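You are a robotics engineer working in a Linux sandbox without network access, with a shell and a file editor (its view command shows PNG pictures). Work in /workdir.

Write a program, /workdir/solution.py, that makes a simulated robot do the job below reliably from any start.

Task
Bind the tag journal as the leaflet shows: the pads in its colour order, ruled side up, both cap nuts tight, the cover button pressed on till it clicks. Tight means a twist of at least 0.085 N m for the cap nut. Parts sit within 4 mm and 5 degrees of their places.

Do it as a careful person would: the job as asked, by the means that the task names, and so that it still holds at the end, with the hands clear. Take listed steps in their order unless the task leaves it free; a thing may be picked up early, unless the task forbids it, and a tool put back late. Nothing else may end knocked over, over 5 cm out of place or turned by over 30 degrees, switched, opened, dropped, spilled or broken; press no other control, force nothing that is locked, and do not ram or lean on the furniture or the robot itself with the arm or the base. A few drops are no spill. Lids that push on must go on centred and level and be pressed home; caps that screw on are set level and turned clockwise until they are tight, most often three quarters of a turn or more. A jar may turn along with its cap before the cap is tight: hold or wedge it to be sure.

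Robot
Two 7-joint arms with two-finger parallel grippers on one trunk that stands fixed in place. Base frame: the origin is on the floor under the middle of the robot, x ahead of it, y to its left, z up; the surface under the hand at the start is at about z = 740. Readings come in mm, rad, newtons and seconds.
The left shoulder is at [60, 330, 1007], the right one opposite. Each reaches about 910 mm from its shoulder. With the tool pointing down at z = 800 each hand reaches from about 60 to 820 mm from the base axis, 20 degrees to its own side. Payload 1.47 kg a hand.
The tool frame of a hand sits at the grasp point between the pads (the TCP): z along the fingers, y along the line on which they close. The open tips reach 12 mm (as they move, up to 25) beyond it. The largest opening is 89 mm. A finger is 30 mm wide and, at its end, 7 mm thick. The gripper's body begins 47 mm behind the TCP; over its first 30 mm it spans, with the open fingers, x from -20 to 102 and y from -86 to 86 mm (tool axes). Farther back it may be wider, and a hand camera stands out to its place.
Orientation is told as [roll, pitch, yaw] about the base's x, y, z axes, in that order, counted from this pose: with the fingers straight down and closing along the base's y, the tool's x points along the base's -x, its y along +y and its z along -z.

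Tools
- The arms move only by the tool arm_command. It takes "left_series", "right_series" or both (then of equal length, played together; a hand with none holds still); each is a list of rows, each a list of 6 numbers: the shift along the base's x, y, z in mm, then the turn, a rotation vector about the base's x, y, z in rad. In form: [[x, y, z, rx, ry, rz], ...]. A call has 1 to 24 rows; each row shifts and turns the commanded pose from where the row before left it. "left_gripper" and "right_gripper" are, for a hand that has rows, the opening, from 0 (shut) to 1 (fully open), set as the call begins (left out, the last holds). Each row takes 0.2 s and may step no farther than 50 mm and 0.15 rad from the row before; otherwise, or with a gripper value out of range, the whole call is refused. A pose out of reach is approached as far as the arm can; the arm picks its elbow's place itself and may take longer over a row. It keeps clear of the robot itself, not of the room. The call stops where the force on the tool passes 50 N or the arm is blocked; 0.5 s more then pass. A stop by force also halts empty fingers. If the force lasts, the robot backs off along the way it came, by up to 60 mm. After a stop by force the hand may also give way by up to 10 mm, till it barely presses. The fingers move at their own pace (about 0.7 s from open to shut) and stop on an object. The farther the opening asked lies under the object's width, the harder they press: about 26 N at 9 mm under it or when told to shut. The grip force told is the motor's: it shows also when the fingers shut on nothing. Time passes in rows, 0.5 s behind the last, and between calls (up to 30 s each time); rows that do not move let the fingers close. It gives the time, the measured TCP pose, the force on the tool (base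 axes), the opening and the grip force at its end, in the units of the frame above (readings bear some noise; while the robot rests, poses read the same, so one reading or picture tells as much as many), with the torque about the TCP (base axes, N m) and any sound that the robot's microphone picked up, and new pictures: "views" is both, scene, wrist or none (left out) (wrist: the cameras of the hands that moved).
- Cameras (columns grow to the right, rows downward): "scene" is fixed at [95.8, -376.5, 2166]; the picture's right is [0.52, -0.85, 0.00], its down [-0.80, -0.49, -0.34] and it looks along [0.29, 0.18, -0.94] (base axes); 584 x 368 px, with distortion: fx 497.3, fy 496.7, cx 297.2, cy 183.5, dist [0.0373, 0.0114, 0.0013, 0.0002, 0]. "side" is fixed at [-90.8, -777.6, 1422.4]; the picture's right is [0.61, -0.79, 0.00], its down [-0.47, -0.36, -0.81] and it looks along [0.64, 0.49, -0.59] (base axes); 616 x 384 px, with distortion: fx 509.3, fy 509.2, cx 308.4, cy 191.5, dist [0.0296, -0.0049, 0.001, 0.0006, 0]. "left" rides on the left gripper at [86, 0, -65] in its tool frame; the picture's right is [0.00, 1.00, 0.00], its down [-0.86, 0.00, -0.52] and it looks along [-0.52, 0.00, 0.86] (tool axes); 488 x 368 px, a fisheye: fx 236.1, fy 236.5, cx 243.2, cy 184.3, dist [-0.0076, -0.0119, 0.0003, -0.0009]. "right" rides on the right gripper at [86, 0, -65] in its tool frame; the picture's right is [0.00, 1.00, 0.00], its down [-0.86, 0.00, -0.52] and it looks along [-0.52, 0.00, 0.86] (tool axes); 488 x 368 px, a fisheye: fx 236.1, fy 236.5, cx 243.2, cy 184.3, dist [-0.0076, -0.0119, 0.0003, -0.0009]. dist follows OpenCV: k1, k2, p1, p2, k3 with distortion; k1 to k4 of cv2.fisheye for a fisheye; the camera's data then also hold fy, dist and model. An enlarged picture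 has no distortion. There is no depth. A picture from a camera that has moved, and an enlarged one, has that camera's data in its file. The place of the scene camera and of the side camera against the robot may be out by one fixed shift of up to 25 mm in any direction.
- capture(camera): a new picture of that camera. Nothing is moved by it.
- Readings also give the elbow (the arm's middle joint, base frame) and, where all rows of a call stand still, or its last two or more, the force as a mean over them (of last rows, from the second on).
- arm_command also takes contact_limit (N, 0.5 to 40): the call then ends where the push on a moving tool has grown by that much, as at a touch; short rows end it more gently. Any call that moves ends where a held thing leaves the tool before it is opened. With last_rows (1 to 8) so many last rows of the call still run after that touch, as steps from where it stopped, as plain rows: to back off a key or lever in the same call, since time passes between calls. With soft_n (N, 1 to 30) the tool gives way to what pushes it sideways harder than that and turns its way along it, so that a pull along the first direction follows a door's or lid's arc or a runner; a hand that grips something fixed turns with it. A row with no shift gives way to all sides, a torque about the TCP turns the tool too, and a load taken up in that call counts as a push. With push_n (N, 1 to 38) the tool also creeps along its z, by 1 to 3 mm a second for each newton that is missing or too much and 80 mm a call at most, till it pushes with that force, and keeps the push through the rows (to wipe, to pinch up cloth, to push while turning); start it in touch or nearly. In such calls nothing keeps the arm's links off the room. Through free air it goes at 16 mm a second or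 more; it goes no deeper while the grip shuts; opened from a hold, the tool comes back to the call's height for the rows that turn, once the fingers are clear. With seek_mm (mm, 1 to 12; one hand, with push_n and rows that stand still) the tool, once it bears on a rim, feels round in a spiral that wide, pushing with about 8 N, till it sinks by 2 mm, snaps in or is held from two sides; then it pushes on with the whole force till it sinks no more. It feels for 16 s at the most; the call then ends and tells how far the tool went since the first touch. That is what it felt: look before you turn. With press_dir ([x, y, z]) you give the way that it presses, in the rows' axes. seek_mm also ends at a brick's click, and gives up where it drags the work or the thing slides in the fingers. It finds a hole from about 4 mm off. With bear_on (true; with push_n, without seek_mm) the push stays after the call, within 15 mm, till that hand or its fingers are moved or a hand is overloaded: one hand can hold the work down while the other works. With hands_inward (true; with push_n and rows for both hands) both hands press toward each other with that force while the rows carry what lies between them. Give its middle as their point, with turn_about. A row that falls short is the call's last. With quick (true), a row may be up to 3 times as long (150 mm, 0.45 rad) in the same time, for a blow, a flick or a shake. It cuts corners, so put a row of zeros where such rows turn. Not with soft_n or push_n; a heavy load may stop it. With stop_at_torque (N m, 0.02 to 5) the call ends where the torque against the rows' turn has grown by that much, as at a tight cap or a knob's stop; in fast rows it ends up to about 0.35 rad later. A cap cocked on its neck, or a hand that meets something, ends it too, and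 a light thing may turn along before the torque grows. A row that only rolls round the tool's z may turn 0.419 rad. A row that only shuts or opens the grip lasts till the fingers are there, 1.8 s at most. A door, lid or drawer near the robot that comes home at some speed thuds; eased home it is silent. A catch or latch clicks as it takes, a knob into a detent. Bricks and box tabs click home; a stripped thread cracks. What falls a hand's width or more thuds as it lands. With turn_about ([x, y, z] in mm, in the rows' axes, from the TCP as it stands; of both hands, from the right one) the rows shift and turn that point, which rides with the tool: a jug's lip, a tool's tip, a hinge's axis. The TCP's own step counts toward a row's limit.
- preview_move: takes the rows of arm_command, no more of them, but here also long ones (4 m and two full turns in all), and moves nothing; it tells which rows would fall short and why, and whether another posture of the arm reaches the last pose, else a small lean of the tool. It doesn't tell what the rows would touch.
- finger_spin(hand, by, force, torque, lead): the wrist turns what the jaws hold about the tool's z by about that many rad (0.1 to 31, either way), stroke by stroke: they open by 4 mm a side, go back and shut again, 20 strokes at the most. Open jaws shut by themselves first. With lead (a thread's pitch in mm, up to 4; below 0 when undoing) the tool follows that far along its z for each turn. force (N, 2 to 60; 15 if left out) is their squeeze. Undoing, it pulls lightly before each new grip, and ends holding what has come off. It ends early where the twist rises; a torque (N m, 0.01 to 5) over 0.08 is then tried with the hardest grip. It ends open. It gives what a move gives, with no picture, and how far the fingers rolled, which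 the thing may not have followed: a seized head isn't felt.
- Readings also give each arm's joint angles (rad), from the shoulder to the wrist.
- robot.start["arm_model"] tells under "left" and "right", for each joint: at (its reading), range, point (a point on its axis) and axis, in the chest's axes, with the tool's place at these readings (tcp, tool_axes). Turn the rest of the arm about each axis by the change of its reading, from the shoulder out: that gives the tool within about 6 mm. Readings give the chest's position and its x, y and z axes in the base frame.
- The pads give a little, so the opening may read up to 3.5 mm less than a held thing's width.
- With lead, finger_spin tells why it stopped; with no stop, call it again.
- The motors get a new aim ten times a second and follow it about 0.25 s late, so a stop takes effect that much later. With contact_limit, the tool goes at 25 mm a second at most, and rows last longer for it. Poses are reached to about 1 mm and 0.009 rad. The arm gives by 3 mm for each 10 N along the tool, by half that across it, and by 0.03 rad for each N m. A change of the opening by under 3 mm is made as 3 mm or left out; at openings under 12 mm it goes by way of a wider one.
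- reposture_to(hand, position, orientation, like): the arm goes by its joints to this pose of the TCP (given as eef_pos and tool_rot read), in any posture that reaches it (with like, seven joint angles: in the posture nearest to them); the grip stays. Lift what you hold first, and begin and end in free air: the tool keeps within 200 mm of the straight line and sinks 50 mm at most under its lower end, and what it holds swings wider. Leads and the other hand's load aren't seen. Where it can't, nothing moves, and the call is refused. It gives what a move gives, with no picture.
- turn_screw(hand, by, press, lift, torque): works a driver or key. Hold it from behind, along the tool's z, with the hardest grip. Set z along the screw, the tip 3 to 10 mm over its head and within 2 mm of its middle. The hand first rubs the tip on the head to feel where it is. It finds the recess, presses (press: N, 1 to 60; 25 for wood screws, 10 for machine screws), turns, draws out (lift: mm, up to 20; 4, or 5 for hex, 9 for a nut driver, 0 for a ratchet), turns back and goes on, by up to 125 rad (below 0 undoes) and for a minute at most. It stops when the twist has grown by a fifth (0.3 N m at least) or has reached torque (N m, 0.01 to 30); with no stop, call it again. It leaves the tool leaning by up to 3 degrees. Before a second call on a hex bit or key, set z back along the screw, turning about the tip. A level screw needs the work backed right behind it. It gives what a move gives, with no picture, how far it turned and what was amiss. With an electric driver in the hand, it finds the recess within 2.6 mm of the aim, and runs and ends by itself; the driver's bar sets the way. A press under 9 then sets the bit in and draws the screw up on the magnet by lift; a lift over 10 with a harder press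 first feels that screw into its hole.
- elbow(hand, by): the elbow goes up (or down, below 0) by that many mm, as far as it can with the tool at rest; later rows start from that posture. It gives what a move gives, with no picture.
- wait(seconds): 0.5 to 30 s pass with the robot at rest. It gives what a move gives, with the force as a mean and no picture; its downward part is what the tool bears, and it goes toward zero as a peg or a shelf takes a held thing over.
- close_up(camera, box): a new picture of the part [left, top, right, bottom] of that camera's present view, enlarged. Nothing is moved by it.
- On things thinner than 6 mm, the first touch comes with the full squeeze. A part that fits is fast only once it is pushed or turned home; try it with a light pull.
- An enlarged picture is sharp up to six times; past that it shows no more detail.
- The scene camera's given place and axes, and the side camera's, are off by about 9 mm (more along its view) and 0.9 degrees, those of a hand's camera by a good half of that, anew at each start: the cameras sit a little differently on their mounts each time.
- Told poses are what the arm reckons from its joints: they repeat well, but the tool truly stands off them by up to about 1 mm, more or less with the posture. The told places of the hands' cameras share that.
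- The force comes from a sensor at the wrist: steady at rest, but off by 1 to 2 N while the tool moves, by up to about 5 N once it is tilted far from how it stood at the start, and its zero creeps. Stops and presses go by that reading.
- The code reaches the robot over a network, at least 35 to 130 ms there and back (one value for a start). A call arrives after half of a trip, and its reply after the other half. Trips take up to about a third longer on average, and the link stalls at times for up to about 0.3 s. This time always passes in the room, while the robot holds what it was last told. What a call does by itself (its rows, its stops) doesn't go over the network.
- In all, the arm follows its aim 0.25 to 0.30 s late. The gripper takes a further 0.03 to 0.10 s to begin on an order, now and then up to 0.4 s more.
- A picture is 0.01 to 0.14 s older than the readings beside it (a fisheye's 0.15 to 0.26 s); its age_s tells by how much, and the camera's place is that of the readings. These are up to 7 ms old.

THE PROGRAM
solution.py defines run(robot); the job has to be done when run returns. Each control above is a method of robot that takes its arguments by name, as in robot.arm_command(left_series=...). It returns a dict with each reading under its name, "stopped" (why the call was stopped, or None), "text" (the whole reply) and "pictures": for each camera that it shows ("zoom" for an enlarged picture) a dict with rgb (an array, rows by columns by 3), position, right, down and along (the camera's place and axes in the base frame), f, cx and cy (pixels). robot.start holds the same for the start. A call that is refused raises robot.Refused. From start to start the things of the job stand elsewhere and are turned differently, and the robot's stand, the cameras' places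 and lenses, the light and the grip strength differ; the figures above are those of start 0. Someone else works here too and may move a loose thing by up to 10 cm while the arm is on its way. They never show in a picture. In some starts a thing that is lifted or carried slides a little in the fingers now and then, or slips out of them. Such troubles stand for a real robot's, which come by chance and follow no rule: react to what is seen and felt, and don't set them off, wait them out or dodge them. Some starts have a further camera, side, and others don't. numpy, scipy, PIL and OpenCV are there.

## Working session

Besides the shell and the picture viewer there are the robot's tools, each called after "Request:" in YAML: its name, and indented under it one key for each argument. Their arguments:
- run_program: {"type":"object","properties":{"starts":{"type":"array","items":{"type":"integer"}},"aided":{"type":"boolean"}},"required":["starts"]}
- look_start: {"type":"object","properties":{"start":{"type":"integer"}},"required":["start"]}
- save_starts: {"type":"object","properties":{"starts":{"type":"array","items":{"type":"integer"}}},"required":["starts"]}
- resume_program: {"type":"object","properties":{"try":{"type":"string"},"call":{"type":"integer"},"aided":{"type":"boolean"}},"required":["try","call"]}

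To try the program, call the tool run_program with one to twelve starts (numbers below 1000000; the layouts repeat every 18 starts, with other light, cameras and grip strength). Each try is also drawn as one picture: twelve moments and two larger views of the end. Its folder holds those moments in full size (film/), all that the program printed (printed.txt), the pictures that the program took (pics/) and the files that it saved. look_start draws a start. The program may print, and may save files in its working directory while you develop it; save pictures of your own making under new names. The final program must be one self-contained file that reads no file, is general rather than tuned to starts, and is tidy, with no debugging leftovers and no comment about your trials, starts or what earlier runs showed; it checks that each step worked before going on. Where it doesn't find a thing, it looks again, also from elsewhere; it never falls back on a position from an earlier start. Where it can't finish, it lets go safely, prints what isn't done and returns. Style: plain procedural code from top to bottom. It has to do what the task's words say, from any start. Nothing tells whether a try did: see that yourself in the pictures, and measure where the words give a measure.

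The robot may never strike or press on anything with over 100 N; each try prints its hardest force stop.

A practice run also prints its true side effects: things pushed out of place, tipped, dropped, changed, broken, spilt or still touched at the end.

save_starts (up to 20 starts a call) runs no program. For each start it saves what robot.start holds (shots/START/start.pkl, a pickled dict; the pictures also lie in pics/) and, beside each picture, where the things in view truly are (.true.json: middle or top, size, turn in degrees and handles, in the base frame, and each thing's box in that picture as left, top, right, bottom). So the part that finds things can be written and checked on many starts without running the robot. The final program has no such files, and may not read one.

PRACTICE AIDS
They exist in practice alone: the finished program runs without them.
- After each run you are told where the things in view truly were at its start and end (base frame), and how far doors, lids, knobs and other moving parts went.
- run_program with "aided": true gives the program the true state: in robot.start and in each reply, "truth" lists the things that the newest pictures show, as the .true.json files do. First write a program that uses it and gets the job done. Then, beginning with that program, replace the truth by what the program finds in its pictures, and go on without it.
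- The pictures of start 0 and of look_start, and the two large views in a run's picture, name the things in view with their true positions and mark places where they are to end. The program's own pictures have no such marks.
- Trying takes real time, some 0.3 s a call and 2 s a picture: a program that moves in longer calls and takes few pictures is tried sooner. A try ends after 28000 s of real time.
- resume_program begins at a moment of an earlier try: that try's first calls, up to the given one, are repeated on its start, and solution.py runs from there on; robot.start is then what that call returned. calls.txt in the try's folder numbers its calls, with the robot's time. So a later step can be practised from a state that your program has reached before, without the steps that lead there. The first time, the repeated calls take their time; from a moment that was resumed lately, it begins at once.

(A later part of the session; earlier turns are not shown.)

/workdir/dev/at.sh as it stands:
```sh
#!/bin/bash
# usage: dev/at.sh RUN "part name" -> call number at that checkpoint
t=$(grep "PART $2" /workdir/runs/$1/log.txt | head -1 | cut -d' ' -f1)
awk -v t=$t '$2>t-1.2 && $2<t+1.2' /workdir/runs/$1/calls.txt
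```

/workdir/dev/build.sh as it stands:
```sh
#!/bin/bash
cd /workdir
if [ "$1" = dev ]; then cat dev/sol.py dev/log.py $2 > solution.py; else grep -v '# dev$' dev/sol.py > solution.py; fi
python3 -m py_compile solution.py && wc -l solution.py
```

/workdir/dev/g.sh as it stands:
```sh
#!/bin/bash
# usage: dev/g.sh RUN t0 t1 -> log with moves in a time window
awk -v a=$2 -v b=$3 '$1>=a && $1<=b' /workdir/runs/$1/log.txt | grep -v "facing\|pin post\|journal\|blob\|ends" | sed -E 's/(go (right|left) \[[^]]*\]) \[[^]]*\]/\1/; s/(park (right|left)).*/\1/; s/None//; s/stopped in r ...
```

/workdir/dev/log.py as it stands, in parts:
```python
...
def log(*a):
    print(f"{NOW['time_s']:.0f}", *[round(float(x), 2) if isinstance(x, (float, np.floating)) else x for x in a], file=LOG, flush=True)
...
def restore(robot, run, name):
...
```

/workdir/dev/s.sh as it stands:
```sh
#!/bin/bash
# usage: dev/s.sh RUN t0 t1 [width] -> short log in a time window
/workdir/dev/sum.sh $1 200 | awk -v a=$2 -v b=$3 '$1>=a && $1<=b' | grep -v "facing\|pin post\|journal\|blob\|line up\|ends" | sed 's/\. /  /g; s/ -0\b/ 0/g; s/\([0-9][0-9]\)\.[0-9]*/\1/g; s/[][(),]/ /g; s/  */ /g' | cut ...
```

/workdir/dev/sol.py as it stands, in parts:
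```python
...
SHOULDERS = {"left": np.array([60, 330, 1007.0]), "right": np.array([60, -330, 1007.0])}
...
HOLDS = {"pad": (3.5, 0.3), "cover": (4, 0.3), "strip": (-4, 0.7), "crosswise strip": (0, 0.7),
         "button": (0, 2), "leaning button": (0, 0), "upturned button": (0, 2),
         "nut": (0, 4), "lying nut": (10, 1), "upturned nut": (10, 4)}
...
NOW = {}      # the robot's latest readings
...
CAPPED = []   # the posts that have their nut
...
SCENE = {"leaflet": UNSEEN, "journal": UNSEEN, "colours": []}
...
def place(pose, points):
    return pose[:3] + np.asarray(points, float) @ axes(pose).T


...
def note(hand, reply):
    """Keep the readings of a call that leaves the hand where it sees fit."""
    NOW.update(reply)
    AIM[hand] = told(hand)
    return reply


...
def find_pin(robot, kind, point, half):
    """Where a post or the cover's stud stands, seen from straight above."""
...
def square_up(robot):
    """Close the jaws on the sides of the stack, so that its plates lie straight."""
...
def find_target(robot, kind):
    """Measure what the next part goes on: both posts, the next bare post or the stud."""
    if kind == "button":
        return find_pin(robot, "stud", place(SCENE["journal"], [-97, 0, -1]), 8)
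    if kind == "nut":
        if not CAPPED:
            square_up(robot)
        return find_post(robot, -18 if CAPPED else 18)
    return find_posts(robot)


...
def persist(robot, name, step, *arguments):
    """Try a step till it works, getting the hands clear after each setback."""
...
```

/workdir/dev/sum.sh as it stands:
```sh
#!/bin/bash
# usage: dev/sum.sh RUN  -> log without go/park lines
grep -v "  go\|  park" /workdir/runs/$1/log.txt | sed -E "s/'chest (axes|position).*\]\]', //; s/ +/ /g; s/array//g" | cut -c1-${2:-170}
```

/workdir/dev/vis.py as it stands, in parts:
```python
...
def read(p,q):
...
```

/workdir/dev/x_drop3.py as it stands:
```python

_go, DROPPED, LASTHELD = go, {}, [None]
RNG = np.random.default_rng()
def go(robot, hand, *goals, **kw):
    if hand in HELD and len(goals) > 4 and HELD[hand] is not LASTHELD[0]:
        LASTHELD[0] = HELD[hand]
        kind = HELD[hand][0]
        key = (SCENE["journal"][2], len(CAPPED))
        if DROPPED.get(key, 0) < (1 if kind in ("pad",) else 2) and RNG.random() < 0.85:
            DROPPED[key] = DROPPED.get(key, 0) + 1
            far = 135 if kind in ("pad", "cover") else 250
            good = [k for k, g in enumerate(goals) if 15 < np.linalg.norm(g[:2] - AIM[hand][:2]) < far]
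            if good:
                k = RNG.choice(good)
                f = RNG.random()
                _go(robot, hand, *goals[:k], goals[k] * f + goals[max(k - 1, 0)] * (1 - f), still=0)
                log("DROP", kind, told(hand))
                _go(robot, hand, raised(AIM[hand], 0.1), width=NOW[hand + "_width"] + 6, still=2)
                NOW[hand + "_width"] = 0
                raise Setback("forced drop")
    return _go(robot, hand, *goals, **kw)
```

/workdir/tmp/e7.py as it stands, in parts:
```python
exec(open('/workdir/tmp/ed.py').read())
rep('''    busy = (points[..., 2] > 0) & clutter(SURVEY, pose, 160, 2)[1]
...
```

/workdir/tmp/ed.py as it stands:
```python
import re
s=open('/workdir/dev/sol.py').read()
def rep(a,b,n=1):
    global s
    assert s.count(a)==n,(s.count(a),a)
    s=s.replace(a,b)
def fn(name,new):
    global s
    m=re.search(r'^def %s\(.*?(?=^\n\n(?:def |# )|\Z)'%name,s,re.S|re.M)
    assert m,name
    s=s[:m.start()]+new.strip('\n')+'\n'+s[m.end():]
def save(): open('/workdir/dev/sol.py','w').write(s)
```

Request:
run_program:
  starts: [2028,2029,2030,2031,2032,2033,3004,3013,3015,3016,3017,3020]

```text
start 2028: the program ran to its end; ended at 928 s after 376 calls; force stops 0; side effects: none; picture: runs/050_start2028/film.png
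truly, at the start (base frame, mm): paper pad middle [496.0, 114.0, 757.0], turned -102.0 degrees; paper pad middle [478.0, -438.0, 757.0], turned -75.0 degrees; paper pad middle [467.0, -60.0, 757.0], turned -100.0 degrees; paper pad middle [512.0, 200.0, 757.0], turned -102.0 degrees; paper pad middle [525.0, -608.0, 757.0], turned -75.0 degrees; paper pad middle [457.0, -353.0, 757.0], turned -74.0 degrees; paper pad middle [479.0, 27.0, 757.0], turned -102.0 degrees; cover board middle [501.0, -523.0, 758.0], turned -75.0 degrees; binding strip middle [641.0, 20.0, 756.0], turned -81.0 degrees; cap nut middle [615.0, -42.0, 747.0], turned 95.0 degrees; cap nut middle [750.0, -361.0, 747.0], turned -62.0 degrees; cover button middle [686.0, -288.0, 746.0], turned -71.0 degrees; back board middle [565.0, -200.0, 783.0], turned -90.0 degrees; paper rest middle [486.0, 71.0, 747.0], turned -101.0 degrees; fittings board middle [647.0, -15.0, 747.0], turned -81.0 degrees
truly, at the end (base frame, mm): paper pad middle [566.0, -200.0, 759.0], turned -90.0 degrees; paper pad middle [566.0, -200.0, 765.0], turned -90.0 degrees; paper pad middle [567.0, -201.0, 771.0], turned -90.0 degrees; paper pad middle [566.0, -200.0, 777.0], turned -90.0 degrees; paper pad middle [567.0, -201.0, 783.0], turned -90.0 degrees; paper pad middle [566.0, -201.0, 789.0], turned -90.0 degrees; paper pad middle [567.0, -201.0, 795.0], turned -90.0 degrees; cover board middle [565.0, -201.0, 802.0], turned -90.0 degrees; binding strip middle [628.0, -201.0, 804.0], turned -90.0 degrees; cap nut middle [628.0, -182.0, 814.0], turned -152.0 degrees; cap nut middle [628.0, -218.0, 814.0], turned -40.0 degrees; cover button middle [530.0, -201.0, 808.0], turned -73.0 degrees; paper rest middle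 [487.0, -481.0, 747.0], turned -75.0 degrees; fittings board middle [697.0, -500.0, 743.0], turned -90.0 degrees
The journal is bound.

start 2029: the program ran to its end; ended at 1098 s after 463 calls; force stops 0; side effects: none; picture: runs/050_start2029/film.png
truly, at the start (base frame, mm): paper pad middle [565.0, 147.0, 757.0], turned -78.0 degrees; paper pad middle [613.0, -383.0, 757.0], turned -73.0 degrees; paper pad middle [609.0, -24.0, 757.0], turned -76.0 degrees; paper pad middle [545.0, 232.0, 757.0], turned -78.0 degrees; paper pad middle [665.0, -552.0, 757.0], turned -73.0 degrees; paper pad middle [589.0, -299.0, 757.0], turned -72.0 degrees; paper pad middle [585.0, 61.0, 757.0], turned -78.0 degrees; cover board middle [639.0, -468.0, 758.0], turned -73.0 degrees; binding strip middle [779.0, 232.0, 756.0], turned -97.0 degrees; cap nut middle [777.0, -62.0, 747.0], turned -32.0 degrees; cap nut middle [782.0, -328.0, 747.0], turned 155.0 degrees; cover button middle [823.0, -337.0, 746.0], turned 164.0 degrees; back board middle [665.0, -150.0, 783.0], turned -90.0 degrees; paper rest middle [574.0, 104.0, 747.0], turned -77.0 degrees; paper rest middle [623.0, -427.0, 747.0], turned -73.0 degrees
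truly, at the end (base frame, mm): paper pad middle [666.0, -149.0, 759.0], turned -91.0 degrees; paper pad middle [666.0, -149.0, 765.0], turned -90.0 degrees; paper pad middle [666.0, -149.0, 771.0], turned -91.0 degrees; paper pad middle [666.0, -149.0, 777.0], turned -90.0 degrees; paper pad middle [666.0, -148.0, 783.0], turned -91.0 degrees; paper pad middle [666.0, -148.0, 789.0], turned -91.0 degrees; paper pad middle [666.0, -149.0, 795.0], turned -91.0 degrees; cover board middle [665.0, -149.0, 802.0], turned -91.0 degrees; binding strip middle [728.0, -150.0, 804.0], turned -89.0 degrees; cap nut middle [727.0, -168.0, 814.0], turned -148.0 degrees; cap nut middle [727.0, -132.0, 814.0], turned -143.0 degrees; cover button middle [630.0, -148.0, 808.0], turned -133.0 degrees; paper rest middle [623.0, -427.0, 747.0], turned -73.0 degrees
pad 4: stopped in row 7 (left hand): the held thing left the tool
cover: stopped in row 10 (right hand): the held thing left the tool
The journal is bound.

start 2030: the program ran to its end; ended at 1116 s after 479 calls; force stops 0; side effects: none; picture: runs/050_start2030/film.png
truly, at the start (base frame, mm): paper pad middle [618.0, 144.0, 757.0], turned -91.0 degrees; paper pad middle [647.0, -423.0, 757.0], turned -80.0 degrees; paper pad middle [621.0, -32.0, 757.0], turned -89.0 degrees; paper pad middle [619.0, 232.0, 757.0], turned -91.0 degrees; paper pad middle [676.0, -596.0, 757.0], turned -80.0 degrees; paper pad middle [634.0, -335.0, 757.0], turned -79.0 degrees; paper pad middle [618.0, 56.0, 757.0], turned -91.0 degrees; cover board middle [661.0, -509.0, 758.0], turned -80.0 degrees; binding strip middle [862.0, 112.0, 756.0], turned -90.0 degrees; cap nut middle [706.0, -123.0,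 747.0], turned 155.0 degrees; cap nut middle [534.0, -225.0, 747.0], turned 41.0 degrees; cover button middle [764.0, -297.0, 746.0], turned 168.0 degrees; paper rest middle [617.0, 100.0, 747.0], turned -90.0 degrees; back board middle [665.0, -200.0, 783.0], turned -90.0 degrees; paper rest middle [651.0, -467.0, 747.0], turned -80.0 degrees
truly, at the end (base frame, mm): paper pad middle [666.0, -199.0, 759.0], turned -90.0 degrees; paper pad middle [666.0, -199.0, 765.0], turned -90.0 degrees; paper pad middle [666.0, -199.0, 771.0], turned -90.0 degrees; paper pad middle [666.0, -199.0, 777.0], turned -91.0 degrees; paper pad middle [667.0, -199.0, 783.0], turned -90.0 degrees; paper pad middle [667.0, -199.0, 789.0], turned -90.0 degrees; paper pad middle [666.0, -199.0, 795.0], turned -90.0 degrees; cover board middle [666.0, -199.0, 802.0], turned -91.0 degrees; binding strip middle [728.0, -199.0, 804.0], turned -89.0 degrees; cap nut middle [728.0, -218.0, 814.0], turned 41.0 degrees; cap nut middle [728.0, -182.0, 814.0], turned 12.0 degrees; cover button middle [631.0, -198.0, 808.0], turned -176.0 degrees; paper rest middle [651.0, -467.0, 747.0], turned -80.0 degrees
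pad 1: something is in the fingers' way
The journal is bound.

start 2031: the program ran to its end; ended at 1048 s after 437 calls; force stops 0; side effects: none; picture: runs/050_start2031/film.png
truly, at the start (base frame, mm): paper pad middle [488.0, 114.0, 757.0], turned -110.0 degrees; paper pad middle [497.0, -419.0, 757.0], turned -110.0 degrees; paper pad middle [434.0, -54.0, 757.0], turned -108.0 degrees; paper pad middle [517.0, 197.0, 757.0], turned -110.0 degrees; paper pad middle [438.0, -585.0, 757.0], turned -110.0 degrees; paper pad middle [528.0, -337.0, 757.0], turned -108.0 degrees; paper pad middle [460.0, 31.0, 757.0], turned -110.0 degrees; cover board middle [467.0, -502.0, 758.0], turned -110.0 degrees; binding strip middle [663.0, 128.0, 756.0], turned -98.0 degrees; cap nut middle [728.0, 202.0, 747.0], turned 46.0 degrees; cap nut middle [712.0, -470.0, 753.0], turned -63.0 degrees; cover button middle [707.0, -279.0, 746.0], turned 63.0 degrees; back board middle [565.0, -200.0, 783.0], turned -90.0 degrees; paper rest middle [473.0, 73.0, 747.0], turned -109.0 degrees; paper rest middle [479.0, -460.0, 747.0], turned -110.0 degrees; fittings board middle [658.0, 94.0, 747.0], turned -98.0 degrees
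truly, at the end (base frame, mm): paper pad middle [566.0, -198.0, 759.0], turned -91.0 degrees; paper pad middle [566.0, -198.0, 765.0], turned -91.0 degrees; paper pad middle [567.0, -199.0, 771.0], turned -90.0 degrees; paper pad middle [567.0, -199.0, 777.0], turned -91.0 degrees; paper pad middle [566.0, -198.0, 783.0], turned -91.0 degrees; paper pad middle [566.0, -198.0, 789.0], turned -91.0 degrees; paper pad middle [566.0, -198.0, 795.0], turned -91.0 degrees; cover board middle [565.0, -198.0, 802.0], turned -91.0 degrees; binding strip middle [628.0, -199.0, 804.0], turned -92.0 degrees; cap nut middle [628.0, -182.0, 814.0], turned -21.0 degrees; cap nut middle [628.0, -218.0, 814.0], turned -69.0 degrees; cover button middle [530.0, -197.0, 808.0], turned 94.0 degrees; paper rest middle [479.0, -460.0, 747.0], turned -110.0 degrees; fittings board middle [688.0, -500.0, 743.0], turned -99.0 degrees
The journal is bound.

start 2032: the program ran to its end; ended at 965 s after 387 calls; force stops 0; side effects: none; picture: runs/050_start2032/film.png
truly, at the start (base frame, mm): paper pad middle [427.0, 165.0, 757.0], turned -73.0 degrees; paper pad middle [515.0, -373.0, 757.0], turned -100.0 degrees; paper pad middle [486.0, -1.0, 757.0], turned -71.0 degrees; paper pad middle [400.0, 248.0, 757.0], turned -73.0 degrees; paper pad middle [485.0, -547.0, 757.0], turned -100.0 degrees; paper pad middle [532.0, -287.0, 757.0], turned -99.0 degrees; paper pad middle [455.0, 81.0, 757.0], turned -73.0 degrees; cover board middle [499.0, -460.0, 758.0], turned -100.0 degrees; binding strip middle [663.0, 189.0, 756.0], turned -93.0 degrees; cap nut middle [604.0, -52.0, 747.0], turned 0.0 degrees; cap nut middle [676.0, -307.0, 747.0], turned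 123.0 degrees; cover button middle [829.0, -435.0, 746.0], turned 21.0 degrees; back board middle [565.0, -150.0, 783.0], turned -90.0 degrees; paper rest middle [440.0, 122.0, 747.0], turned -72.0 degrees; fittings board middle [661.0, 154.0, 747.0], turned -93.0 degrees; paper rest middle [504.0, -416.0, 747.0], turned -100.0 degrees
truly, at the end (base frame, mm): paper pad middle [566.0, -151.0, 759.0], turned -90.0 degrees; paper pad middle [567.0, -151.0, 765.0], turned -90.0 degrees; paper pad middle [567.0, -151.0, 771.0], turned -90.0 degrees; paper pad middle [566.0, -151.0, 777.0], turned -90.0 degrees; paper pad middle [566.0, -151.0, 783.0], turned -90.0 degrees; paper pad middle [567.0, -151.0, 789.0], turned -90.0 degrees; paper pad middle [566.0, -151.0, 795.0], turned -90.0 degrees; cover board middle [565.0, -151.0, 802.0], turned -90.0 degrees; binding strip middle [627.0, -151.0, 804.0], turned -89.0 degrees; cap nut middle [628.0, -132.0, 814.0], turned -77.0 degrees; cap nut middle [628.0, -168.0, 814.0], turned 101.0 degrees; cover button middle [530.0, -151.0, 808.0], turned 103.0 degrees; paper rest middle [504.0, -416.0, 747.0], turned -100.0 degrees; fittings board middle [697.0, -450.0, 743.0], turned -90.0 degrees
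The journal is bound.

start 2033: the program ran to its end; ended at 1016 s after 424 calls; force stops 0; side effects: none; picture: runs/050_start2033/film.png
truly, at the start (base frame, mm): paper pad middle [487.0, 139.0, 757.0], turned -86.0 degrees; paper pad middle [418.0, -401.0, 757.0], turned -74.0 degrees; paper pad middle [506.0, -36.0, 757.0], turned -84.0 degrees; paper pad middle [479.0, 227.0, 757.0], turned -86.0 degrees; paper pad middle [467.0, -570.0, 757.0], turned -74.0 degrees; paper pad middle [395.0, -316.0, 757.0], turned -72.0 degrees; paper pad middle [495.0, 51.0, 757.0], turned -86.0 degrees; cover board middle [442.0, -485.0, 758.0], turned -74.0 degrees; binding strip middle [677.0, 67.0, 756.0], turned -97.0 degrees; cap nut middle [711.0, -139.0, 747.0], turned -99.0 degrees; cap nut middle [674.0, -267.0, 747.0], turned 55.0 degrees; cover button middle [583.0, -451.0, 746.0], turned 153.0 degrees; back board middle [565.0, -200.0, 783.0], turned -90.0 degrees; paper rest middle [427.0, -444.0, 747.0], turned -74.0 degrees; paper rest middle [489.0, 95.0, 747.0], turned -85.0 degrees; fittings board middle [673.0, 32.0, 747.0], turned -97.0 degrees
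truly, at the end (base frame, mm): paper pad middle [566.0, -199.0, 759.0], turned -91.0 degrees; paper pad middle [566.0, -199.0, 765.0], turned -91.0 degrees; paper pad middle [566.0, -199.0, 771.0], turned -91.0 degrees; paper pad middle [566.0, -199.0, 777.0], turned -91.0 degrees; paper pad middle [566.0, -199.0, 783.0], turned -91.0 degrees; paper pad middle [566.0, -199.0, 789.0], turned -91.0 degrees; paper pad middle [566.0, -199.0, 795.0], turned -91.0 degrees; cover board middle [566.0, -198.0, 802.0], turned -91.0 degrees; binding strip middle [627.0, -199.0, 804.0], turned -91.0 degrees; cap nut middle [627.0, -218.0, 814.0], turned 89.0 degrees; cap nut middle [627.0, -182.0, 814.0], turned 74.0 degrees; cover button middle [531.0, -198.0, 808.0], turned 167.0 degrees; paper rest middle [427.0, -444.0, 747.0], turned -74.0 degrees; fittings board middle [697.0, -500.0, 743.0], turned -90.0 degrees
second cap nut: it does not sit in the fingers as it should
The journal is bound.

start 3004: the program ran to its end; ended at 1027 s after 435 calls; force stops 0; side effects: none; picture: runs/050_start3004/film.png
truly, at the start (base frame, mm): paper pad middle [427.0, 165.0, 757.0], turned -73.0 degrees; paper pad middle [515.0, -373.0, 757.0], turned -100.0 degrees; paper pad middle [486.0, -1.0, 757.0], turned -71.0 degrees; paper pad middle [400.0, 249.0, 757.0], turned -73.0 degrees; paper pad middle [485.0, -547.0, 757.0], turned -100.0 degrees; paper pad middle [532.0, -287.0, 757.0], turned -99.0 degrees; paper pad middle [455.0, 81.0, 757.0], turned -73.0 degrees; cover board middle [499.0, -460.0, 758.0], turned -100.0 degrees; binding strip middle [663.0, 190.0, 756.0], turned -93.0 degrees; cap nut middle [604.0, -52.0, 747.0], turned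 0.0 degrees; cap nut middle [676.0, -306.0, 747.0], turned 123.0 degrees; cover button middle [829.0, -435.0, 746.0], turned 21.0 degrees; paper rest middle [440.0, 123.0, 747.0], turned -72.0 degrees; back board middle [565.0, -150.0, 783.0], turned -90.0 degrees; fittings board middle [661.0, 155.0, 747.0], turned -93.0 degrees; paper rest middle [504.0, -416.0, 747.0], turned -100.0 degrees
truly, at the end (base frame, mm): paper pad middle [566.0, -150.0, 759.0], turned -90.0 degrees; paper pad middle [567.0, -150.0, 765.0], turned -90.0 degrees; paper pad middle [566.0, -150.0, 771.0], turned -90.0 degrees; paper pad middle [566.0, -149.0, 777.0], turned -90.0 degrees; paper pad middle [567.0, -149.0, 783.0], turned -90.0 degrees; paper pad middle [567.0, -149.0, 789.0], turned -90.0 degrees; paper pad middle [567.0, -149.0, 795.0], turned -90.0 degrees; cover board middle [566.0, -149.0, 802.0], turned -91.0 degrees; binding strip middle [628.0, -149.0, 804.0], turned -90.0 degrees; cap nut middle [628.0, -168.0, 814.0], turned -81.0 degrees; cap nut middle [628.0, -132.0, 814.0], turned 105.0 degrees; cover button middle [531.0, -149.0, 808.0], turned 112.0 degrees; paper rest middle [504.0, -416.0, 747.0], turned -100.0 degrees; fittings board middle [697.0, -450.0, 743.0], turned -90.0 degrees
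button: it does not click
The journal is bound.

start 3013: the program ran to its end; ended at 1088 s after 523 calls; force stops 0; side effects: none; picture: runs/050_start3013/film.png
truly, at the start (base frame, mm): paper pad middle [493.0, 117.0, 757.0], turned -101.0 degrees; paper pad middle [492.0, -409.0, 757.0], turned -112.0 degrees; paper pad middle [467.0, -58.0, 757.0], turned -98.0 degrees; paper pad middle [507.0, 203.0, 757.0], turned -101.0 degrees; paper pad middle [425.0, -572.0, 757.0], turned -112.0 degrees; paper pad middle [528.0, -329.0, 757.0], turned -111.0 degrees; paper pad middle [478.0, 30.0, 757.0], turned -101.0 degrees; cover board middle [458.0, -491.0, 758.0], turned -112.0 degrees; binding strip middle [635.0, 40.0, 756.0], turned -61.0 degrees; cap nut middle [687.0, -197.0, 747.0], turned -116.0 degrees; cap nut middle [702.0, -99.0, 747.0], turned -156.0 degrees; cover button middle [668.0, -622.0, 750.0], turned -80.0 degrees; back board middle [565.0, -200.0, 783.0], turned -90.0 degrees; paper rest middle [484.0, 74.0, 747.0], turned -100.0 degrees; leaflet middle [869.0, -276.0, 873.0], turned -101.0 degrees; fittings board middle [652.0, 9.0, 747.0], turned -61.0 degrees
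truly, at the end (base frame, mm): paper pad middle [566.0, -199.0, 759.0], turned -90.0 degrees; paper pad middle [566.0, -199.0, 765.0], turned -90.0 degrees; paper pad middle [566.0, -199.0, 771.0], turned -90.0 degrees; paper pad middle [566.0, -199.0, 777.0], turned -90.0 degrees; paper pad middle [566.0, -199.0, 783.0], turned -90.0 degrees; paper pad middle [566.0, -199.0, 789.0], turned -90.0 degrees; paper pad middle [566.0, -199.0, 795.0], turned -90.0 degrees; cover board middle [565.0, -198.0, 802.0], turned -91.0 degrees; binding strip middle [627.0, -199.0, 804.0], turned -91.0 degrees; cap nut middle [627.0, -181.0, 814.0], turned -134.0 degrees; cap nut middle [627.0, -217.0, 814.0], turned 161.0 degrees; cover button middle [530.0, -198.0, 808.0], turned -145.0 degrees; paper rest middle [474.0, -446.0, 747.0], turned -112.0 degrees; fittings board middle [677.0, -539.0, 743.0], turned -80.0 degrees
pad 3: stopped in row 8 (right hand): the held thing left the tool
pad 3: stopped in row 9 (right hand): the held thing left the tool
cover: stopped in row 7 (right hand): the held thing left the tool
The journal is bound.

start 3015: the program ran to its end; ended at 1024 s after 421 calls; force stops 0; side effects: none; picture: runs/050_start3015/film.png
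truly, at the start (base frame, mm): paper pad middle [491.0, 92.0, 757.0], turned -77.0 degrees; paper pad middle [573.0, -402.0, 757.0], turned -101.0 degrees; paper pad middle [540.0, -77.0, 757.0], turned -74.0 degrees; paper pad middle [469.0, 177.0, 757.0], turned -77.0 degrees; paper pad middle [539.0, -575.0, 757.0], turned -101.0 degrees; paper pad middle [592.0, -316.0, 757.0], turned -100.0 degrees; paper pad middle [514.0, 7.0, 757.0], turned -77.0 degrees; cover board middle [556.0, -488.0, 758.0], turned -101.0 degrees; binding strip middle [762.0, 108.0, 756.0], turned -63.0 degrees; cap nut middle [698.0, -198.0, 747.0], turned -135.0 degrees; cap nut middle [742.0, -156.0, 747.0], turned 163.0 degrees; cover button middle [726.0, -365.0, 746.0], turned 39.0 degrees; back board middle [565.0, -200.0, 783.0], turned -90.0 degrees; paper rest middle [561.0, -444.0, 747.0], turned -101.0 degrees; paper rest middle [501.0, 49.0, 747.0], turned -75.0 degrees; leaflet middle [896.0, -287.0, 873.0], turned -92.0 degrees
truly, at the end (base frame, mm): paper pad middle [566.0, -199.0, 759.0], turned -90.0 degrees; paper pad middle [566.0, -199.0, 765.0], turned -90.0 degrees; paper pad middle [566.0, -199.0, 771.0], turned -90.0 degrees; paper pad middle [567.0, -199.0, 777.0], turned -90.0 degrees; paper pad middle [566.0, -199.0, 783.0], turned -91.0 degrees; paper pad middle [566.0, -199.0, 789.0], turned -91.0 degrees; paper pad middle [566.0, -199.0, 795.0], turned -91.0 degrees; cover board middle [566.0, -197.0, 802.0], turned -92.0 degrees; binding strip middle [628.0, -199.0, 804.0], turned -92.0 degrees; cap nut middle [628.0, -181.0, 814.0], turned -170.0 degrees; cap nut middle [628.0, -217.0, 814.0], turned 90.0 degrees; cover button middle [531.0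, -196.0, 808.0], turned 83.0 degrees; paper rest middle [563.0, -447.0, 747.0], turned -102.0 degrees; fittings board middle [697.0, -500.0, 743.0], turned -90.0 degrees
cover: stopped in row 8 (right hand): the held thing left the tool
The journal is bound.

start 3016: the program ran to its end; ended at 1058 s after 450 calls; force stops 0; side effects: none; picture: runs/050_start3016/film.png
truly, at the start (base frame, mm): paper pad middle [541.0, 174.0, 757.0], turned -87.0 degrees; paper pad middle [463.0, -359.0, 757.0], turned -95.0 degrees; paper pad middle [558.0, -1.0, 757.0], turned -85.0 degrees; paper pad middle [535.0, 262.0, 757.0], turned -87.0 degrees; paper pad middle [448.0, -534.0, 757.0], turned -95.0 degrees; paper pad middle [472.0, -271.0, 757.0], turned -93.0 degrees; paper pad middle [548.0, 86.0, 757.0], turned -87.0 degrees; cover board middle [455.0, -446.0, 758.0], turned -95.0 degrees; binding strip middle [670.0, 183.0, 756.0], turned -95.0 degrees; cap nut middle [794.0, 94.0, 747.0], turned -79.0 degrees; cap nut middle [681.0, -290.0, 747.0], turned -100.0 degrees; cover button middle [802.0, -485.0, 746.0], turned -20.0 degrees; back board middle [565.0, -150.0, 783.0], turned -90.0 degrees; paper rest middle [543.0, 130.0, 747.0], turned -86.0 degrees; fittings board middle [667.0, 148.0, 747.0], turned -95.0 degrees; paper rest middle [456.0, -402.0, 747.0], turned -95.0 degrees
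truly, at the end (base frame, mm): paper pad middle [566.0, -150.0, 759.0], turned -90.0 degrees; paper pad middle [567.0, -150.0, 765.0], turned -90.0 degrees; paper pad middle [566.0, -150.0, 771.0], turned -90.0 degrees; paper pad middle [565.0, -150.0, 777.0], turned -90.0 degrees; paper pad middle [567.0, -150.0, 783.0], turned -90.0 degrees; paper pad middle [566.0, -149.0, 789.0], turned -90.0 degrees; paper pad middle [566.0, -150.0, 795.0], turned -90.0 degrees; cover board middle [565.0, -149.0, 802.0], turned -90.0 degrees; binding strip middle [628.0, -149.0, 804.0], turned -90.0 degrees; cap nut middle [628.0, -132.0, 814.0], turned -133.0 degrees; cap nut middle [628.0, -168.0, 814.0], turned -120.0 degrees; cover button middle [530.0, -149.0, 808.0], turned 60.0 degrees; paper rest middle [456.0, -402.0, 747.0], turned -95.0 degrees; fittings board middle [697.0, -450.0, 743.0], turned -90.0 degrees
pad 1: stopped in row 14 (right hand): the held thing left the tool
The journal is bound.

start 3017: the program ran to its end; ended at 987 s after 395 calls; force stops 0; side effects: none; picture: runs/050_start3017/film.png
truly, at the start (base frame, mm): paper pad middle [508.0, 129.0, 757.0], turned -82.0 degrees; paper pad middle [583.0, -418.0, 757.0], turned -97.0 degrees; paper pad middle [541.0, -43.0, 757.0], turned -79.0 degrees; paper pad middle [493.0, 216.0, 757.0], turned -82.0 degrees; paper pad middle [562.0, -593.0, 757.0], turned -97.0 degrees; paper pad middle [595.0, -331.0, 757.0], turned -96.0 degrees; paper pad middle [522.0, 43.0, 757.0], turned -82.0 degrees; cover board middle [572.0, -506.0, 758.0], turned -97.0 degrees; binding strip middle [777.0, 126.0, 756.0], turned -118.0 degrees; cap nut middle [648.0, -112.0,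 747.0], turned -140.0 degrees; cap nut middle [515.0, -714.0, 747.0], turned 20.0 degrees; cover button middle [707.0, -287.0, 746.0], turned -30.0 degrees; paper rest middle [514.0, 86.0, 747.0], turned -80.0 degrees; back board middle [565.0, -200.0, 783.0], turned -90.0 degrees; fittings board middle [761.0, 95.0, 747.0], turned -118.0 degrees
truly, at the end (base frame, mm): paper pad middle [566.0, -199.0, 759.0], turned -91.0 degrees; paper pad middle [566.0, -199.0, 765.0], turned -91.0 degrees; paper pad middle [567.0, -199.0, 771.0], turned -91.0 degrees; paper pad middle [567.0, -200.0, 777.0], turned -91.0 degrees; paper pad middle [567.0, -199.0, 783.0], turned -91.0 degrees; paper pad middle [566.0, -200.0, 789.0], turned -91.0 degrees; paper pad middle [566.0, -199.0, 795.0], turned -91.0 degrees; cover board middle [565.0, -199.0, 802.0], turned -92.0 degrees; binding strip middle [627.0, -200.0, 804.0], turned -90.0 degrees; cap nut middle [627.0, -218.0, 814.0], turned 153.0 degrees; cap nut middle [628.0, -182.0, 814.0], turned 53.0 degrees; cover button middle [530.0, -198.0, 808.0], turned -1.0 degrees; paper rest middle [574.0, -461.0, 747.0], turned -97.0 degrees; fittings board middle [697.0, -500.0, 743.0], turned -90.0 degrees
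The journal is bound.

start 3020: the program ran to its end; ended at 1141 s after 488 calls; force stops 0; side effects: none; picture: runs/050_start3020/film.png
truly, at the start (base frame, mm): paper pad middle [618.0, 144.0, 757.0], turned -91.0 degrees; paper pad middle [647.0, -423.0, 757.0], turned -80.0 degrees; paper pad middle [621.0, -32.0, 757.0], turned -89.0 degrees; paper pad middle [619.0, 232.0, 757.0], turned -91.0 degrees; paper pad middle [676.0, -596.0, 757.0], turned -80.0 degrees; paper pad middle [634.0, -335.0, 757.0], turned -79.0 degrees; paper pad middle [618.0, 56.0, 757.0], turned -91.0 degrees; cover board middle [661.0, -509.0, 758.0], turned -80.0 degrees; binding strip middle [862.0, 112.0, 756.0], turned -90.0 degrees; cap nut middle [706.0, -123.0, 747.0], turned 155.0 degrees; cap nut middle [534.0, -225.0, 747.0], turned 41.0 degrees; cover button middle [764.0, -297.0, 746.0], turned 168.0 degrees; back board middle [665.0, -200.0, 783.0], turned -90.0 degrees; paper rest middle [617.0, 100.0, 747.0], turned -90.0 degrees
truly, at the end (base frame, mm): paper pad middle [666.0, -199.0, 759.0], turned -90.0 degrees; paper pad middle [666.0, -199.0, 765.0], turned -90.0 degrees; paper pad middle [667.0, -199.0, 771.0], turned -90.0 degrees; paper pad middle [667.0, -199.0, 777.0], turned -90.0 degrees; paper pad middle [667.0, -200.0, 783.0], turned -90.0 degrees; paper pad middle [666.0, -200.0, 789.0], turned -90.0 degrees; paper pad middle [666.0, -200.0, 795.0], turned -90.0 degrees; cover board middle [665.0, -200.0, 802.0], turned -90.0 degrees; binding strip middle [727.0, -200.0, 804.0], turned -90.0 degrees; cap nut middle [728.0, -217.0, 814.0], turned 44.0 degrees; cap nut middle [728.0, -181.0, 814.0], turned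 35.0 degrees; cover button middle [630.0, -200.0, 808.0], turned -163.0 degrees; paper rest middle [651.0, -467.0, 747.0], turned -80.0 degrees
pad 4: stopped in row 12 (left hand): the held thing left the tool
first cap nut: the fingers did not close on it
The journal is bound.
```

```bash
cd /workdir; python3 - <<'E'
import glob,re,numpy as np
g=lambda s:[[float(v) for v in m.replace(',',' ').split()] for m in re.findall(r'\[([^\]]*)\]',s)]
for f in sorted(glob.glob('/workdir/runs/04[8]*/log.txt')+glob.glob('/workdir/runs/050*/log.txt')):
    L=open(f).read().split('\n'); o=''
    for l in L:
        if 'seated cover' in l: v=g(l)[0]; o+=f" cover dy {v[1]:.1f} yaw {v[3]:.3f}"
        if ' journal [' in l: J=g(l)[0]
        if ' square ' in l: v=g(l); o+=f" | J y {J[1]:.1f} h {J[3]:.2f} sq w {l.split(']')[2].split()[0]} F {v[2]}"
        if 'pin stud' in l: s=g(l)[0]
    print(f[14:-8],o,'| stud y',round(s[1]-J[1],1))
E
t=$(grep "SETBACK" runs/050_start3004/log.txt | tail -1 | cut -d' ' -f1); dev/g.sh 050_start3004 $((t-48)) $((t+2)) 190 | grep -v inspect; dev/s.sh 050_start3004 $((t+1)) 2000 150
```

```text
048_start2016  cover dy 0.6 yaw -0.020 | J y -148.7 h 0.01 sq w 57.2 F [-0.6, -0.2, 2.1] | stud y -0.1
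048_start2017  cover dy -0.8 yaw -0.000 | J y -99.4 h 0.01 sq w 57.4 F [0.2, -0.2, 0.0] | stud y 0.1
048_start2018  cover dy 0.3 yaw -0.000 | J y -298.9 h 0.00 sq w 55.9 F [-0.2, -0.2, 0.0] | stud y -0.9
048_start2019  cover dy 1.0 yaw -0.000 | J y -198.6 h 0.01 sq w 57.2 F [-0.2, 0.1, -0.5] | stud y 1.1
048_start2020  cover dy 0.3 yaw -0.000 | J y -198.0 h 0.00 sq w 56.1 F [0.7, -1.5, 1.4] | stud y -0.5
048_start2021  cover dy -0.5 yaw 0.000 | J y -249.6 h 0.00 sq w 57.2 F [-0.2, -0.1, 0.6] | stud y 0.0
048_start2022  cover dy 0.0 yaw -0.010 | J y -201.3 h -0.00 sq w 57.2 F [-0.5, -0.1, 0.7] | stud y -0.3
048_start2023  cover dy -0.3 yaw -0.000 | J y -200.7 h -0.01 sq w 57.4 F [-0.6, 0.0, 0.1] | stud y 1.3
048_start2024  cover dy -0.1 yaw 0.000 | J y -98.3 h 0.00 sq w 57.1 F [-0.5, -0.7, 2.5] | stud y 0.9
048_start2025  cover dy 0.0 yaw -0.000 | J y -199.9 h 0.01 sq w 57.1 F [-0.2, 0.1, 0.2] | stud y -0.0
048_start2026  cover dy -0.3 yaw -0.010 | J y -150.5 h 0.00 sq w 57.2 F [0.2, 0.6, -0.8] | stud y 0.5
048_start2027  cover dy -0.8 yaw -0.000 | J y -200.8 h -0.01 sq w 55.9 F [-0.7, 0.5, 0.1] | stud y 3.6
050_start2028  cover dy -0.4 yaw 0.000 | J y -200.8 h -0.01 sq w 57.1 F [0.1, 0.9, -0.1] | stud y -0.5
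050_start2029  cover dy 0.4 yaw 0.010 | J y -147.8 h 0.00 sq w 57.1 F [-1.8, -0.1, 3.0] | stud y 0.0
050_start2030  cover dy -0.5 yaw -0.010 | J y -200.5 h -0.00 sq w 57.2 F [-0.4, 0.2, 2.6] | stud y 1.2
050_start2031  cover dy 0.9 yaw 0.000 | J y -198.4 h -0.00 sq w 57.1 F [0.9, 1.0, 0.1] | stud y 1.3
050_start2032  cover dy -0.1 yaw -0.010 | J y -151.4 h 0.00 sq w 57.2 F [-0.6, -0.1, 1.0] | stud y 0.6
050_start2033  cover dy 0.4 yaw 0.000 | J y -199.0 h 0.00 sq w 57.2 F [-0.5, 0.5, 0.5] | stud y 1.2
050_start3004  cover dy 0.0 yaw 0.000 | J y -149.2 h 0.00 sq w 57.2 F [0.1, -0.5, 0.3] | stud y 0.0
050_start3013  cover dy 0.7 yaw -0.010 | J y -198.8 h 0.01 sq w 56.0 F [0.5, 0.1, 0.1] | stud y 1.4
050_start3015  cover dy 0.2 yaw 0.000 | J y -199.3 h -0.01 sq w 56.0 F [-0.1, -0.1, 0.9] | stud y 3.5
050_start3016  cover dy -0.4 yaw 0.000 | J y -148.5 h 0.01 sq w 57.2 F [0.4, -0.2, -0.4] | stud y -1.2
050_start3017  cover dy -0.1 yaw 0.010 | J y -199.0 h -0.01 sq w 57.1 F [-0.5, -0.2, -0.5] | stud y 1.4
050_start3020  cover dy 0.2 yaw -0.000 | J y -199.8 h -0.00 sq w 57.3 F [-0.3, 0.4, 0.1] | stud y -0.4
938 go right 398.7 -281.7 799.5 1.4 0.45 0 22.1 0.2 -1.0 1.0 
940 go right 399.4 -282.6 770.3 1.4 0.45 0 22.1 0.0 -1.1 1.7 TOUCH 
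940 aside right 398.85 -281.91 769.27 1.4 0.45 0 1.03
941 go right 399.3 -282.6 770.3 1.4 0.45 0 22.1 0.2 -1.0 1.0 
943 go right 399.4 -282.4 771.5 1.4 0.45 0 32.0 0.2 -1.0 1.0 
944 go right 399.5 -282 795.9 1.4 0.45 0 32.0 0.3 -1.2 1.2 
945 go right 399.1 -282.6 874.8 1.4 0.45 0 88.9 0.3 -1.0 1.1 
946 go right 399.2 -281.7 935 1.4 0.45 0 88.9 0.2 -1.0 0.9 
949 park right
953 go right 343.2 -241.3 829.3 0.55 0.25 0 88.9 0.1 0.8 0.4 
953 measure button 400.5 -281.45 747.64 0 0 0 1. 
953 grasp button 0.01 right 400.5 -281.45 767.26 0.26 0 0 True
957 go right 400.8 -281 817.3 0.26 0 0 34.1 0.4 0.3 0.1 
960 go right 400.8 -281.2 767.5 0.27 0 0 34.1 0.3 0.3 0.1 
962 go right 400.6 -281.3 767.3 0.27 0 0 21.6 0.3 0.3 0.0 
962 pick button right 400.5 -281.45 767.26 0.26 0 0 0.24 21.6
965 go right 531.8 -149.5 849.1 0 0 0 21.6 0.3 0.4 0.1 
966 go right 531.3 -148.6 839.9 0 0 0 21.6 0.3 0.3 0.1 
967 go right 532.1 -149.3 839.9 0 0 0 21.6 0.4 0.4 0.0 
967 line up 0.31 0.14 9.6 0 0 0. 
969 go right 531.9 -149.3 827.4 0 0 0 21.6 0.6 0.6 0.7 TOUCH 
969 lower -2.9 True
971 push {'push_n': 13} 532.7 -148.6 827 0 0 0 'chest position: -0.2 0.1 1006.8 ' 'chest axes: 1.0 0.0 0.0003 0.0 1.0 0.0 -0.0003 0.0 1.0 ' 
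978 push {'push_n': 20 'seek_mm': 5} 529.8 -148.5 827.6 0.03 0.01 0.01 'chest axes: 1.0 0.0 0.0 0.0 1.0 0.0 0.0 0.0 1.0 ' 'stopped in row 8 right hand : it sank and bears again or is held fr
980 push {'push_n': 30} 532.3 -147.2 826.7 0.02 0.01 0.01 'chest position: -0.9 0.1 1006.8 ' 'chest axes: 1.0 0.0 0.0007 0.0 1.0 0.0 -0.0007 0.0 1.0 ' 
982 go right 529.9 -148.4 834 0.02 0.01 0.01 21.6 0.4 0.3 0.1 
982 pull 0.4 0.3 0.1 
982 SETBACK button it does not click
987 aside right 400 -119 765 0.7 0 0 0.31
1000 inspect button 400 -120 748 399 -120 748 0 0.71 
1000 measure button 400 -121 747 0 0 0 0.93 
1000 grasp button 0.0 right 400 -121 767 0.52 0 0 True
1007 pick button right 400 -121 767 0.52 0 0 0.46 21
1016 lower -1.2 True
1019 push {'push_n': 13} 533 -148 826 0 0 0 'chest position: -0.3 0.1 1006 ' 'chest axes: 1.0 0.0 0.0003 0.0 1.0 0.0 -0.0003 0.0 1.0 ' 
```

```bash
cd /workdir && python3 - <<'E'
import glob,re,numpy as np
g=lambda s:[[float(v) for v in m.replace(',',' ').split()] for m in re.findall(r'\[([-0-9., ]*)\]',s)]
for f in sorted(glob.glob('/workdir/runs/04[58]*/log.txt')+glob.glob('/workdir/runs/050*/log.txt')):
    L=open(f).read().split('\n'); o=''
    for i,l in enumerate(L):
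        if ' pick button' in l: pz=g(L[i-1])[0][2]
        if " push {" in l:
            if ' lower ' in L[i-1]: o+=f" | pick {pz} touch {g(L[i-2])[0][2]} lower {L[i-1].split()[2]}"
            o+=f" push {g(l)[0][2]}"+('*' if 'heard' in l else '')
    print(f[14:-8],o)
E
```

```text
045_start1800  | pick 767.5 touch 830.4 lower -0.1 push 826.9*
045_start1801  | pick 768.2 touch 830.7 lower -0.5 push 828.2*
045_start1802 
045_start1803  | pick 766.3 touch 828.1 lower -1.2 push 827.0
045_start1804  | pick 767.0 touch 828.5 lower -1.5 push 828.4
045_start1805  | pick 767.4 touch 829.3 lower -1.1 push 827.1
045_start1816 
045_start1817 
048_start2016  | pick 767.4 touch 829.4 lower -1.0 push 826.1
048_start2017  | pick 766.6 touch 829.5 lower -0.1 push 827.0*
048_start2018  | pick 768.1 touch 830.9 lower -0.2 push 827.3*
048_start2019  | pick 767.3 touch 829.3 lower -1.0 push 826.5
048_start2020  | pick 767.3 touch 830.3 lower 0.0 push 828.8*
048_start2021  | pick 766.7 touch 829.5 lower -0.2 push 826.9*
048_start2022  | pick 766.7 touch 829.3 lower -0.4 push 825.6*
048_start2023  | pick 766.7 touch 828.6 lower -1.1 push 826.6
048_start2024  | pick 766.9 touch 827.6 lower -2.3 push 826.9
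048_start2025  | pick 766.2 touch 828.0 lower -1.2 push 826.8
048_start2026  | pick 766.4 touch 828.4 lower -1.0 push 827.0
048_start2027  | pick 767.2 touch 829.1 lower -1.1 push 826.9
050_start2028  | pick 767.3 touch 829.2 lower -1.1 push 826.7
050_start2029  | pick 766.6 touch 829.6 lower 0.0 push 827.0*
050_start2030  | pick 767.3 touch 830.1 lower -0.2 push 827.1*
050_start2031  | pick 766.9 touch 828.5 lower -1.4 push 826.5
050_start2032  | pick 767.2 touch 829.1 lower -1.1 push 827.7
050_start2033  | pick 767.7 touch 830.5 lower -0.2 push 826.7*
050_start3004  | pick 767.3 touch 827.4 lower -2.9 push 827.0 push 827.6 push 826.7 | pick 766.8 touch 828.6 lower -1.2 push 826.7
050_start3013  | pick 766.9 touch 829.5 lower -0.4 push 827.2*
050_start3015  | pick 767.0 touch 830.1 lower 0.1 push 828.8*
050_start3016  | pick 766.9 touch 828.4 lower -1.5 push 828.3
050_start3017  | pick 766.6 touch 829.4 lower -0.2 push 827.0*
050_start3020  | pick 768.0 touch 829.8 lower -1.2 push 828.8
```

```bash
cd /workdir && dev/at.sh 050_start3015 "second cap nut"; dev/at.sh 048_start2027 "second cap nut"; cat > tmp/a.py <<'E'
exec(open('/workdir/tmp/ed.py').read())
rep('''"button": (0, 2), "leaning''','''"button": (0, 3.2), "leaning''')
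save()
E
python3 tmp/a.py; cat > tmp/x.py <<'E'
def tell(robot, tag):
    r = robot.capture(camera="scene")
    T = robot.capture(camera="right").get("truth", []) + r.get("truth", [])
    print(tag, sorted({(t["name"][:7], *t["centre"][:2], t["yaw"]) for t in T if t["name"] in ("cap nut", "cover board", "binding strip", "back board")}), NOW["right_width"])
def run(robot):
    todo = restore(robot, RUN, "second cap nut")
    for hand in SHOULDERS: note(hand, robot.start)
    print(find_pin(robot, "stud", place(SCENE["journal"], [-97, 0, -1]), 8), SCENE["journal"])
    tell(robot, "before")
    square_up(robot)
    print(find_pin(robot, "stud", place(SCENE["journal"], [-97, 0, -1]), 8))
    tell(robot, "squared")
    part = todo[0]
    persist(robot, part[0], fit_part, part, find_target(robot, "nut"))
    print(find_pin(robot, "stud", place(SCENE["journal"], [-97, 0, -1]), 8))
    tell(robot, "second nut")
RUN = "050_start3015"
E
dev/build.sh dev tmp/x.py
```

```text
352 742.9 s finger_spin
353 744.5 s arm_command
354 744.6 s close_up
337 756.5 s arm_command
338 756.7 s close_up
1318 solution.py
```

Request:
resume_program:
  try: "runs/050_start3015"
  call: 354
  aided: true

```text
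start 3015: the program ran to its end; ended at 1011 s after 66 calls; force stops 0; side effects: none; picture: runs/051_start3015/film.png
truly, at the start (base frame, mm): paper pad middle [491.0, 92.0, 757.0], turned -77.0 degrees; paper pad middle [573.0, -402.0, 757.0], turned -101.0 degrees; paper pad middle [540.0, -77.0, 757.0], turned -74.0 degrees; paper pad middle [469.0, 177.0, 757.0], turned -77.0 degrees; paper pad middle [539.0, -575.0, 757.0], turned -101.0 degrees; paper pad middle [592.0, -316.0, 757.0], turned -100.0 degrees; paper pad middle [514.0, 7.0, 757.0], turned -77.0 degrees; cover board middle [556.0, -488.0, 758.0], turned -101.0 degrees; binding strip middle [762.0, 108.0, 756.0], turned -63.0 degrees; cap nut middle [698.0, -198.0, 747.0], turned -135.0 degrees; cap nut middle [742.0, -156.0, 747.0], turned 163.0 degrees; cover button middle [726.0, -365.0, 746.0], turned 39.0 degrees; back board middle [565.0, -200.0, 783.0], turned -90.0 degrees; paper rest middle [561.0, -444.0, 747.0], turned -101.0 degrees; paper rest middle [501.0, 49.0, 747.0], turned -75.0 degrees; leaflet middle [896.0, -287.0, 873.0], turned -92.0 degrees
truly, at the end (base frame, mm): paper pad middle [566.0, -200.0, 759.0], turned -90.0 degrees; paper pad middle [566.0, -200.0, 765.0], turned -90.0 degrees; paper pad middle [566.0, -199.0, 771.0], turned -90.0 degrees; paper pad middle [567.0, -199.0, 777.0], turned -90.0 degrees; paper pad middle [566.0, -199.0, 783.0], turned -90.0 degrees; paper pad middle [566.0, -199.0, 789.0], turned -90.0 degrees; paper pad middle [566.0, -199.0, 795.0], turned -90.0 degrees; cover board middle [566.0, -199.0, 802.0], turned -90.0 degrees; binding strip middle [628.0, -199.0, 804.0], turned -90.0 degrees; cap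 nut middle [627.0, -181.0, 814.0], turned -170.0 degrees; cap nut middle [628.0, -217.0, 814.0], turned 103.0 degrees; cover button middle [726.0, -365.0, 746.0], turned 39.0 degrees; back board middle [566.0, -200.0, 783.0], turned -90.0 degrees; paper rest middle [501.0, 49.0, 747.0], turned -75.0 degrees; paper rest middle [563.0, -447.0, 747.0], turned -102.0 degrees; fittings board middle [697.0, -500.0, 743.0], turned -90.0 degrees
[ 531.3 -195.6  806. ] [ 628.41 -199.33  807.     -0.01    0.      0.  ]
before [('back bo', 566.0, -200.0, -90.0), ('binding', 628.0, -199.0, -92.0), ('cap nut', 627.0, -181.0, -171.0), ('cap nut', 742.0, -156.0, 163.0), ('cover b', 566.0, -197.0, -92.0)] 26.0
[ 531.73 -198.47  806.  ]
squared [('back bo', 566.0, -199.0, -90.0), ('binding', 628.0, -199.0, -90.0), ('cap nut', 628.0, -181.0, -170.0), ('cap nut', 742.0, -156.0, 163.0), ('cover b', 566.0, -199.0, -90.0)] 78.4
[ 531.5  -199.09  806.  ]
second nut [('back bo', 566.0, -200.0, -90.0), ('binding', 628.0, -199.0, -90.0), ('cap nut', 627.0, -181.0, -170.0), ('cap nut', 628.0, -217.0, 103.0), ('cover b', 566.0, -199.0, -90.0)] 26.0
```

```bash
cd /workdir && cat > tmp/a.py <<'E'
exec(open('/workdir/tmp/ed.py').read())
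rep('''        if not CAPPED:
            square_up(robot)
''','''        square_up(robot)
''')
save()
E
python3 tmp/a.py; cp dev/sol.py dev/sol_v7.py
dev/build.sh dev dev/x_drop3.py
```

```text
1321 solution.py
```

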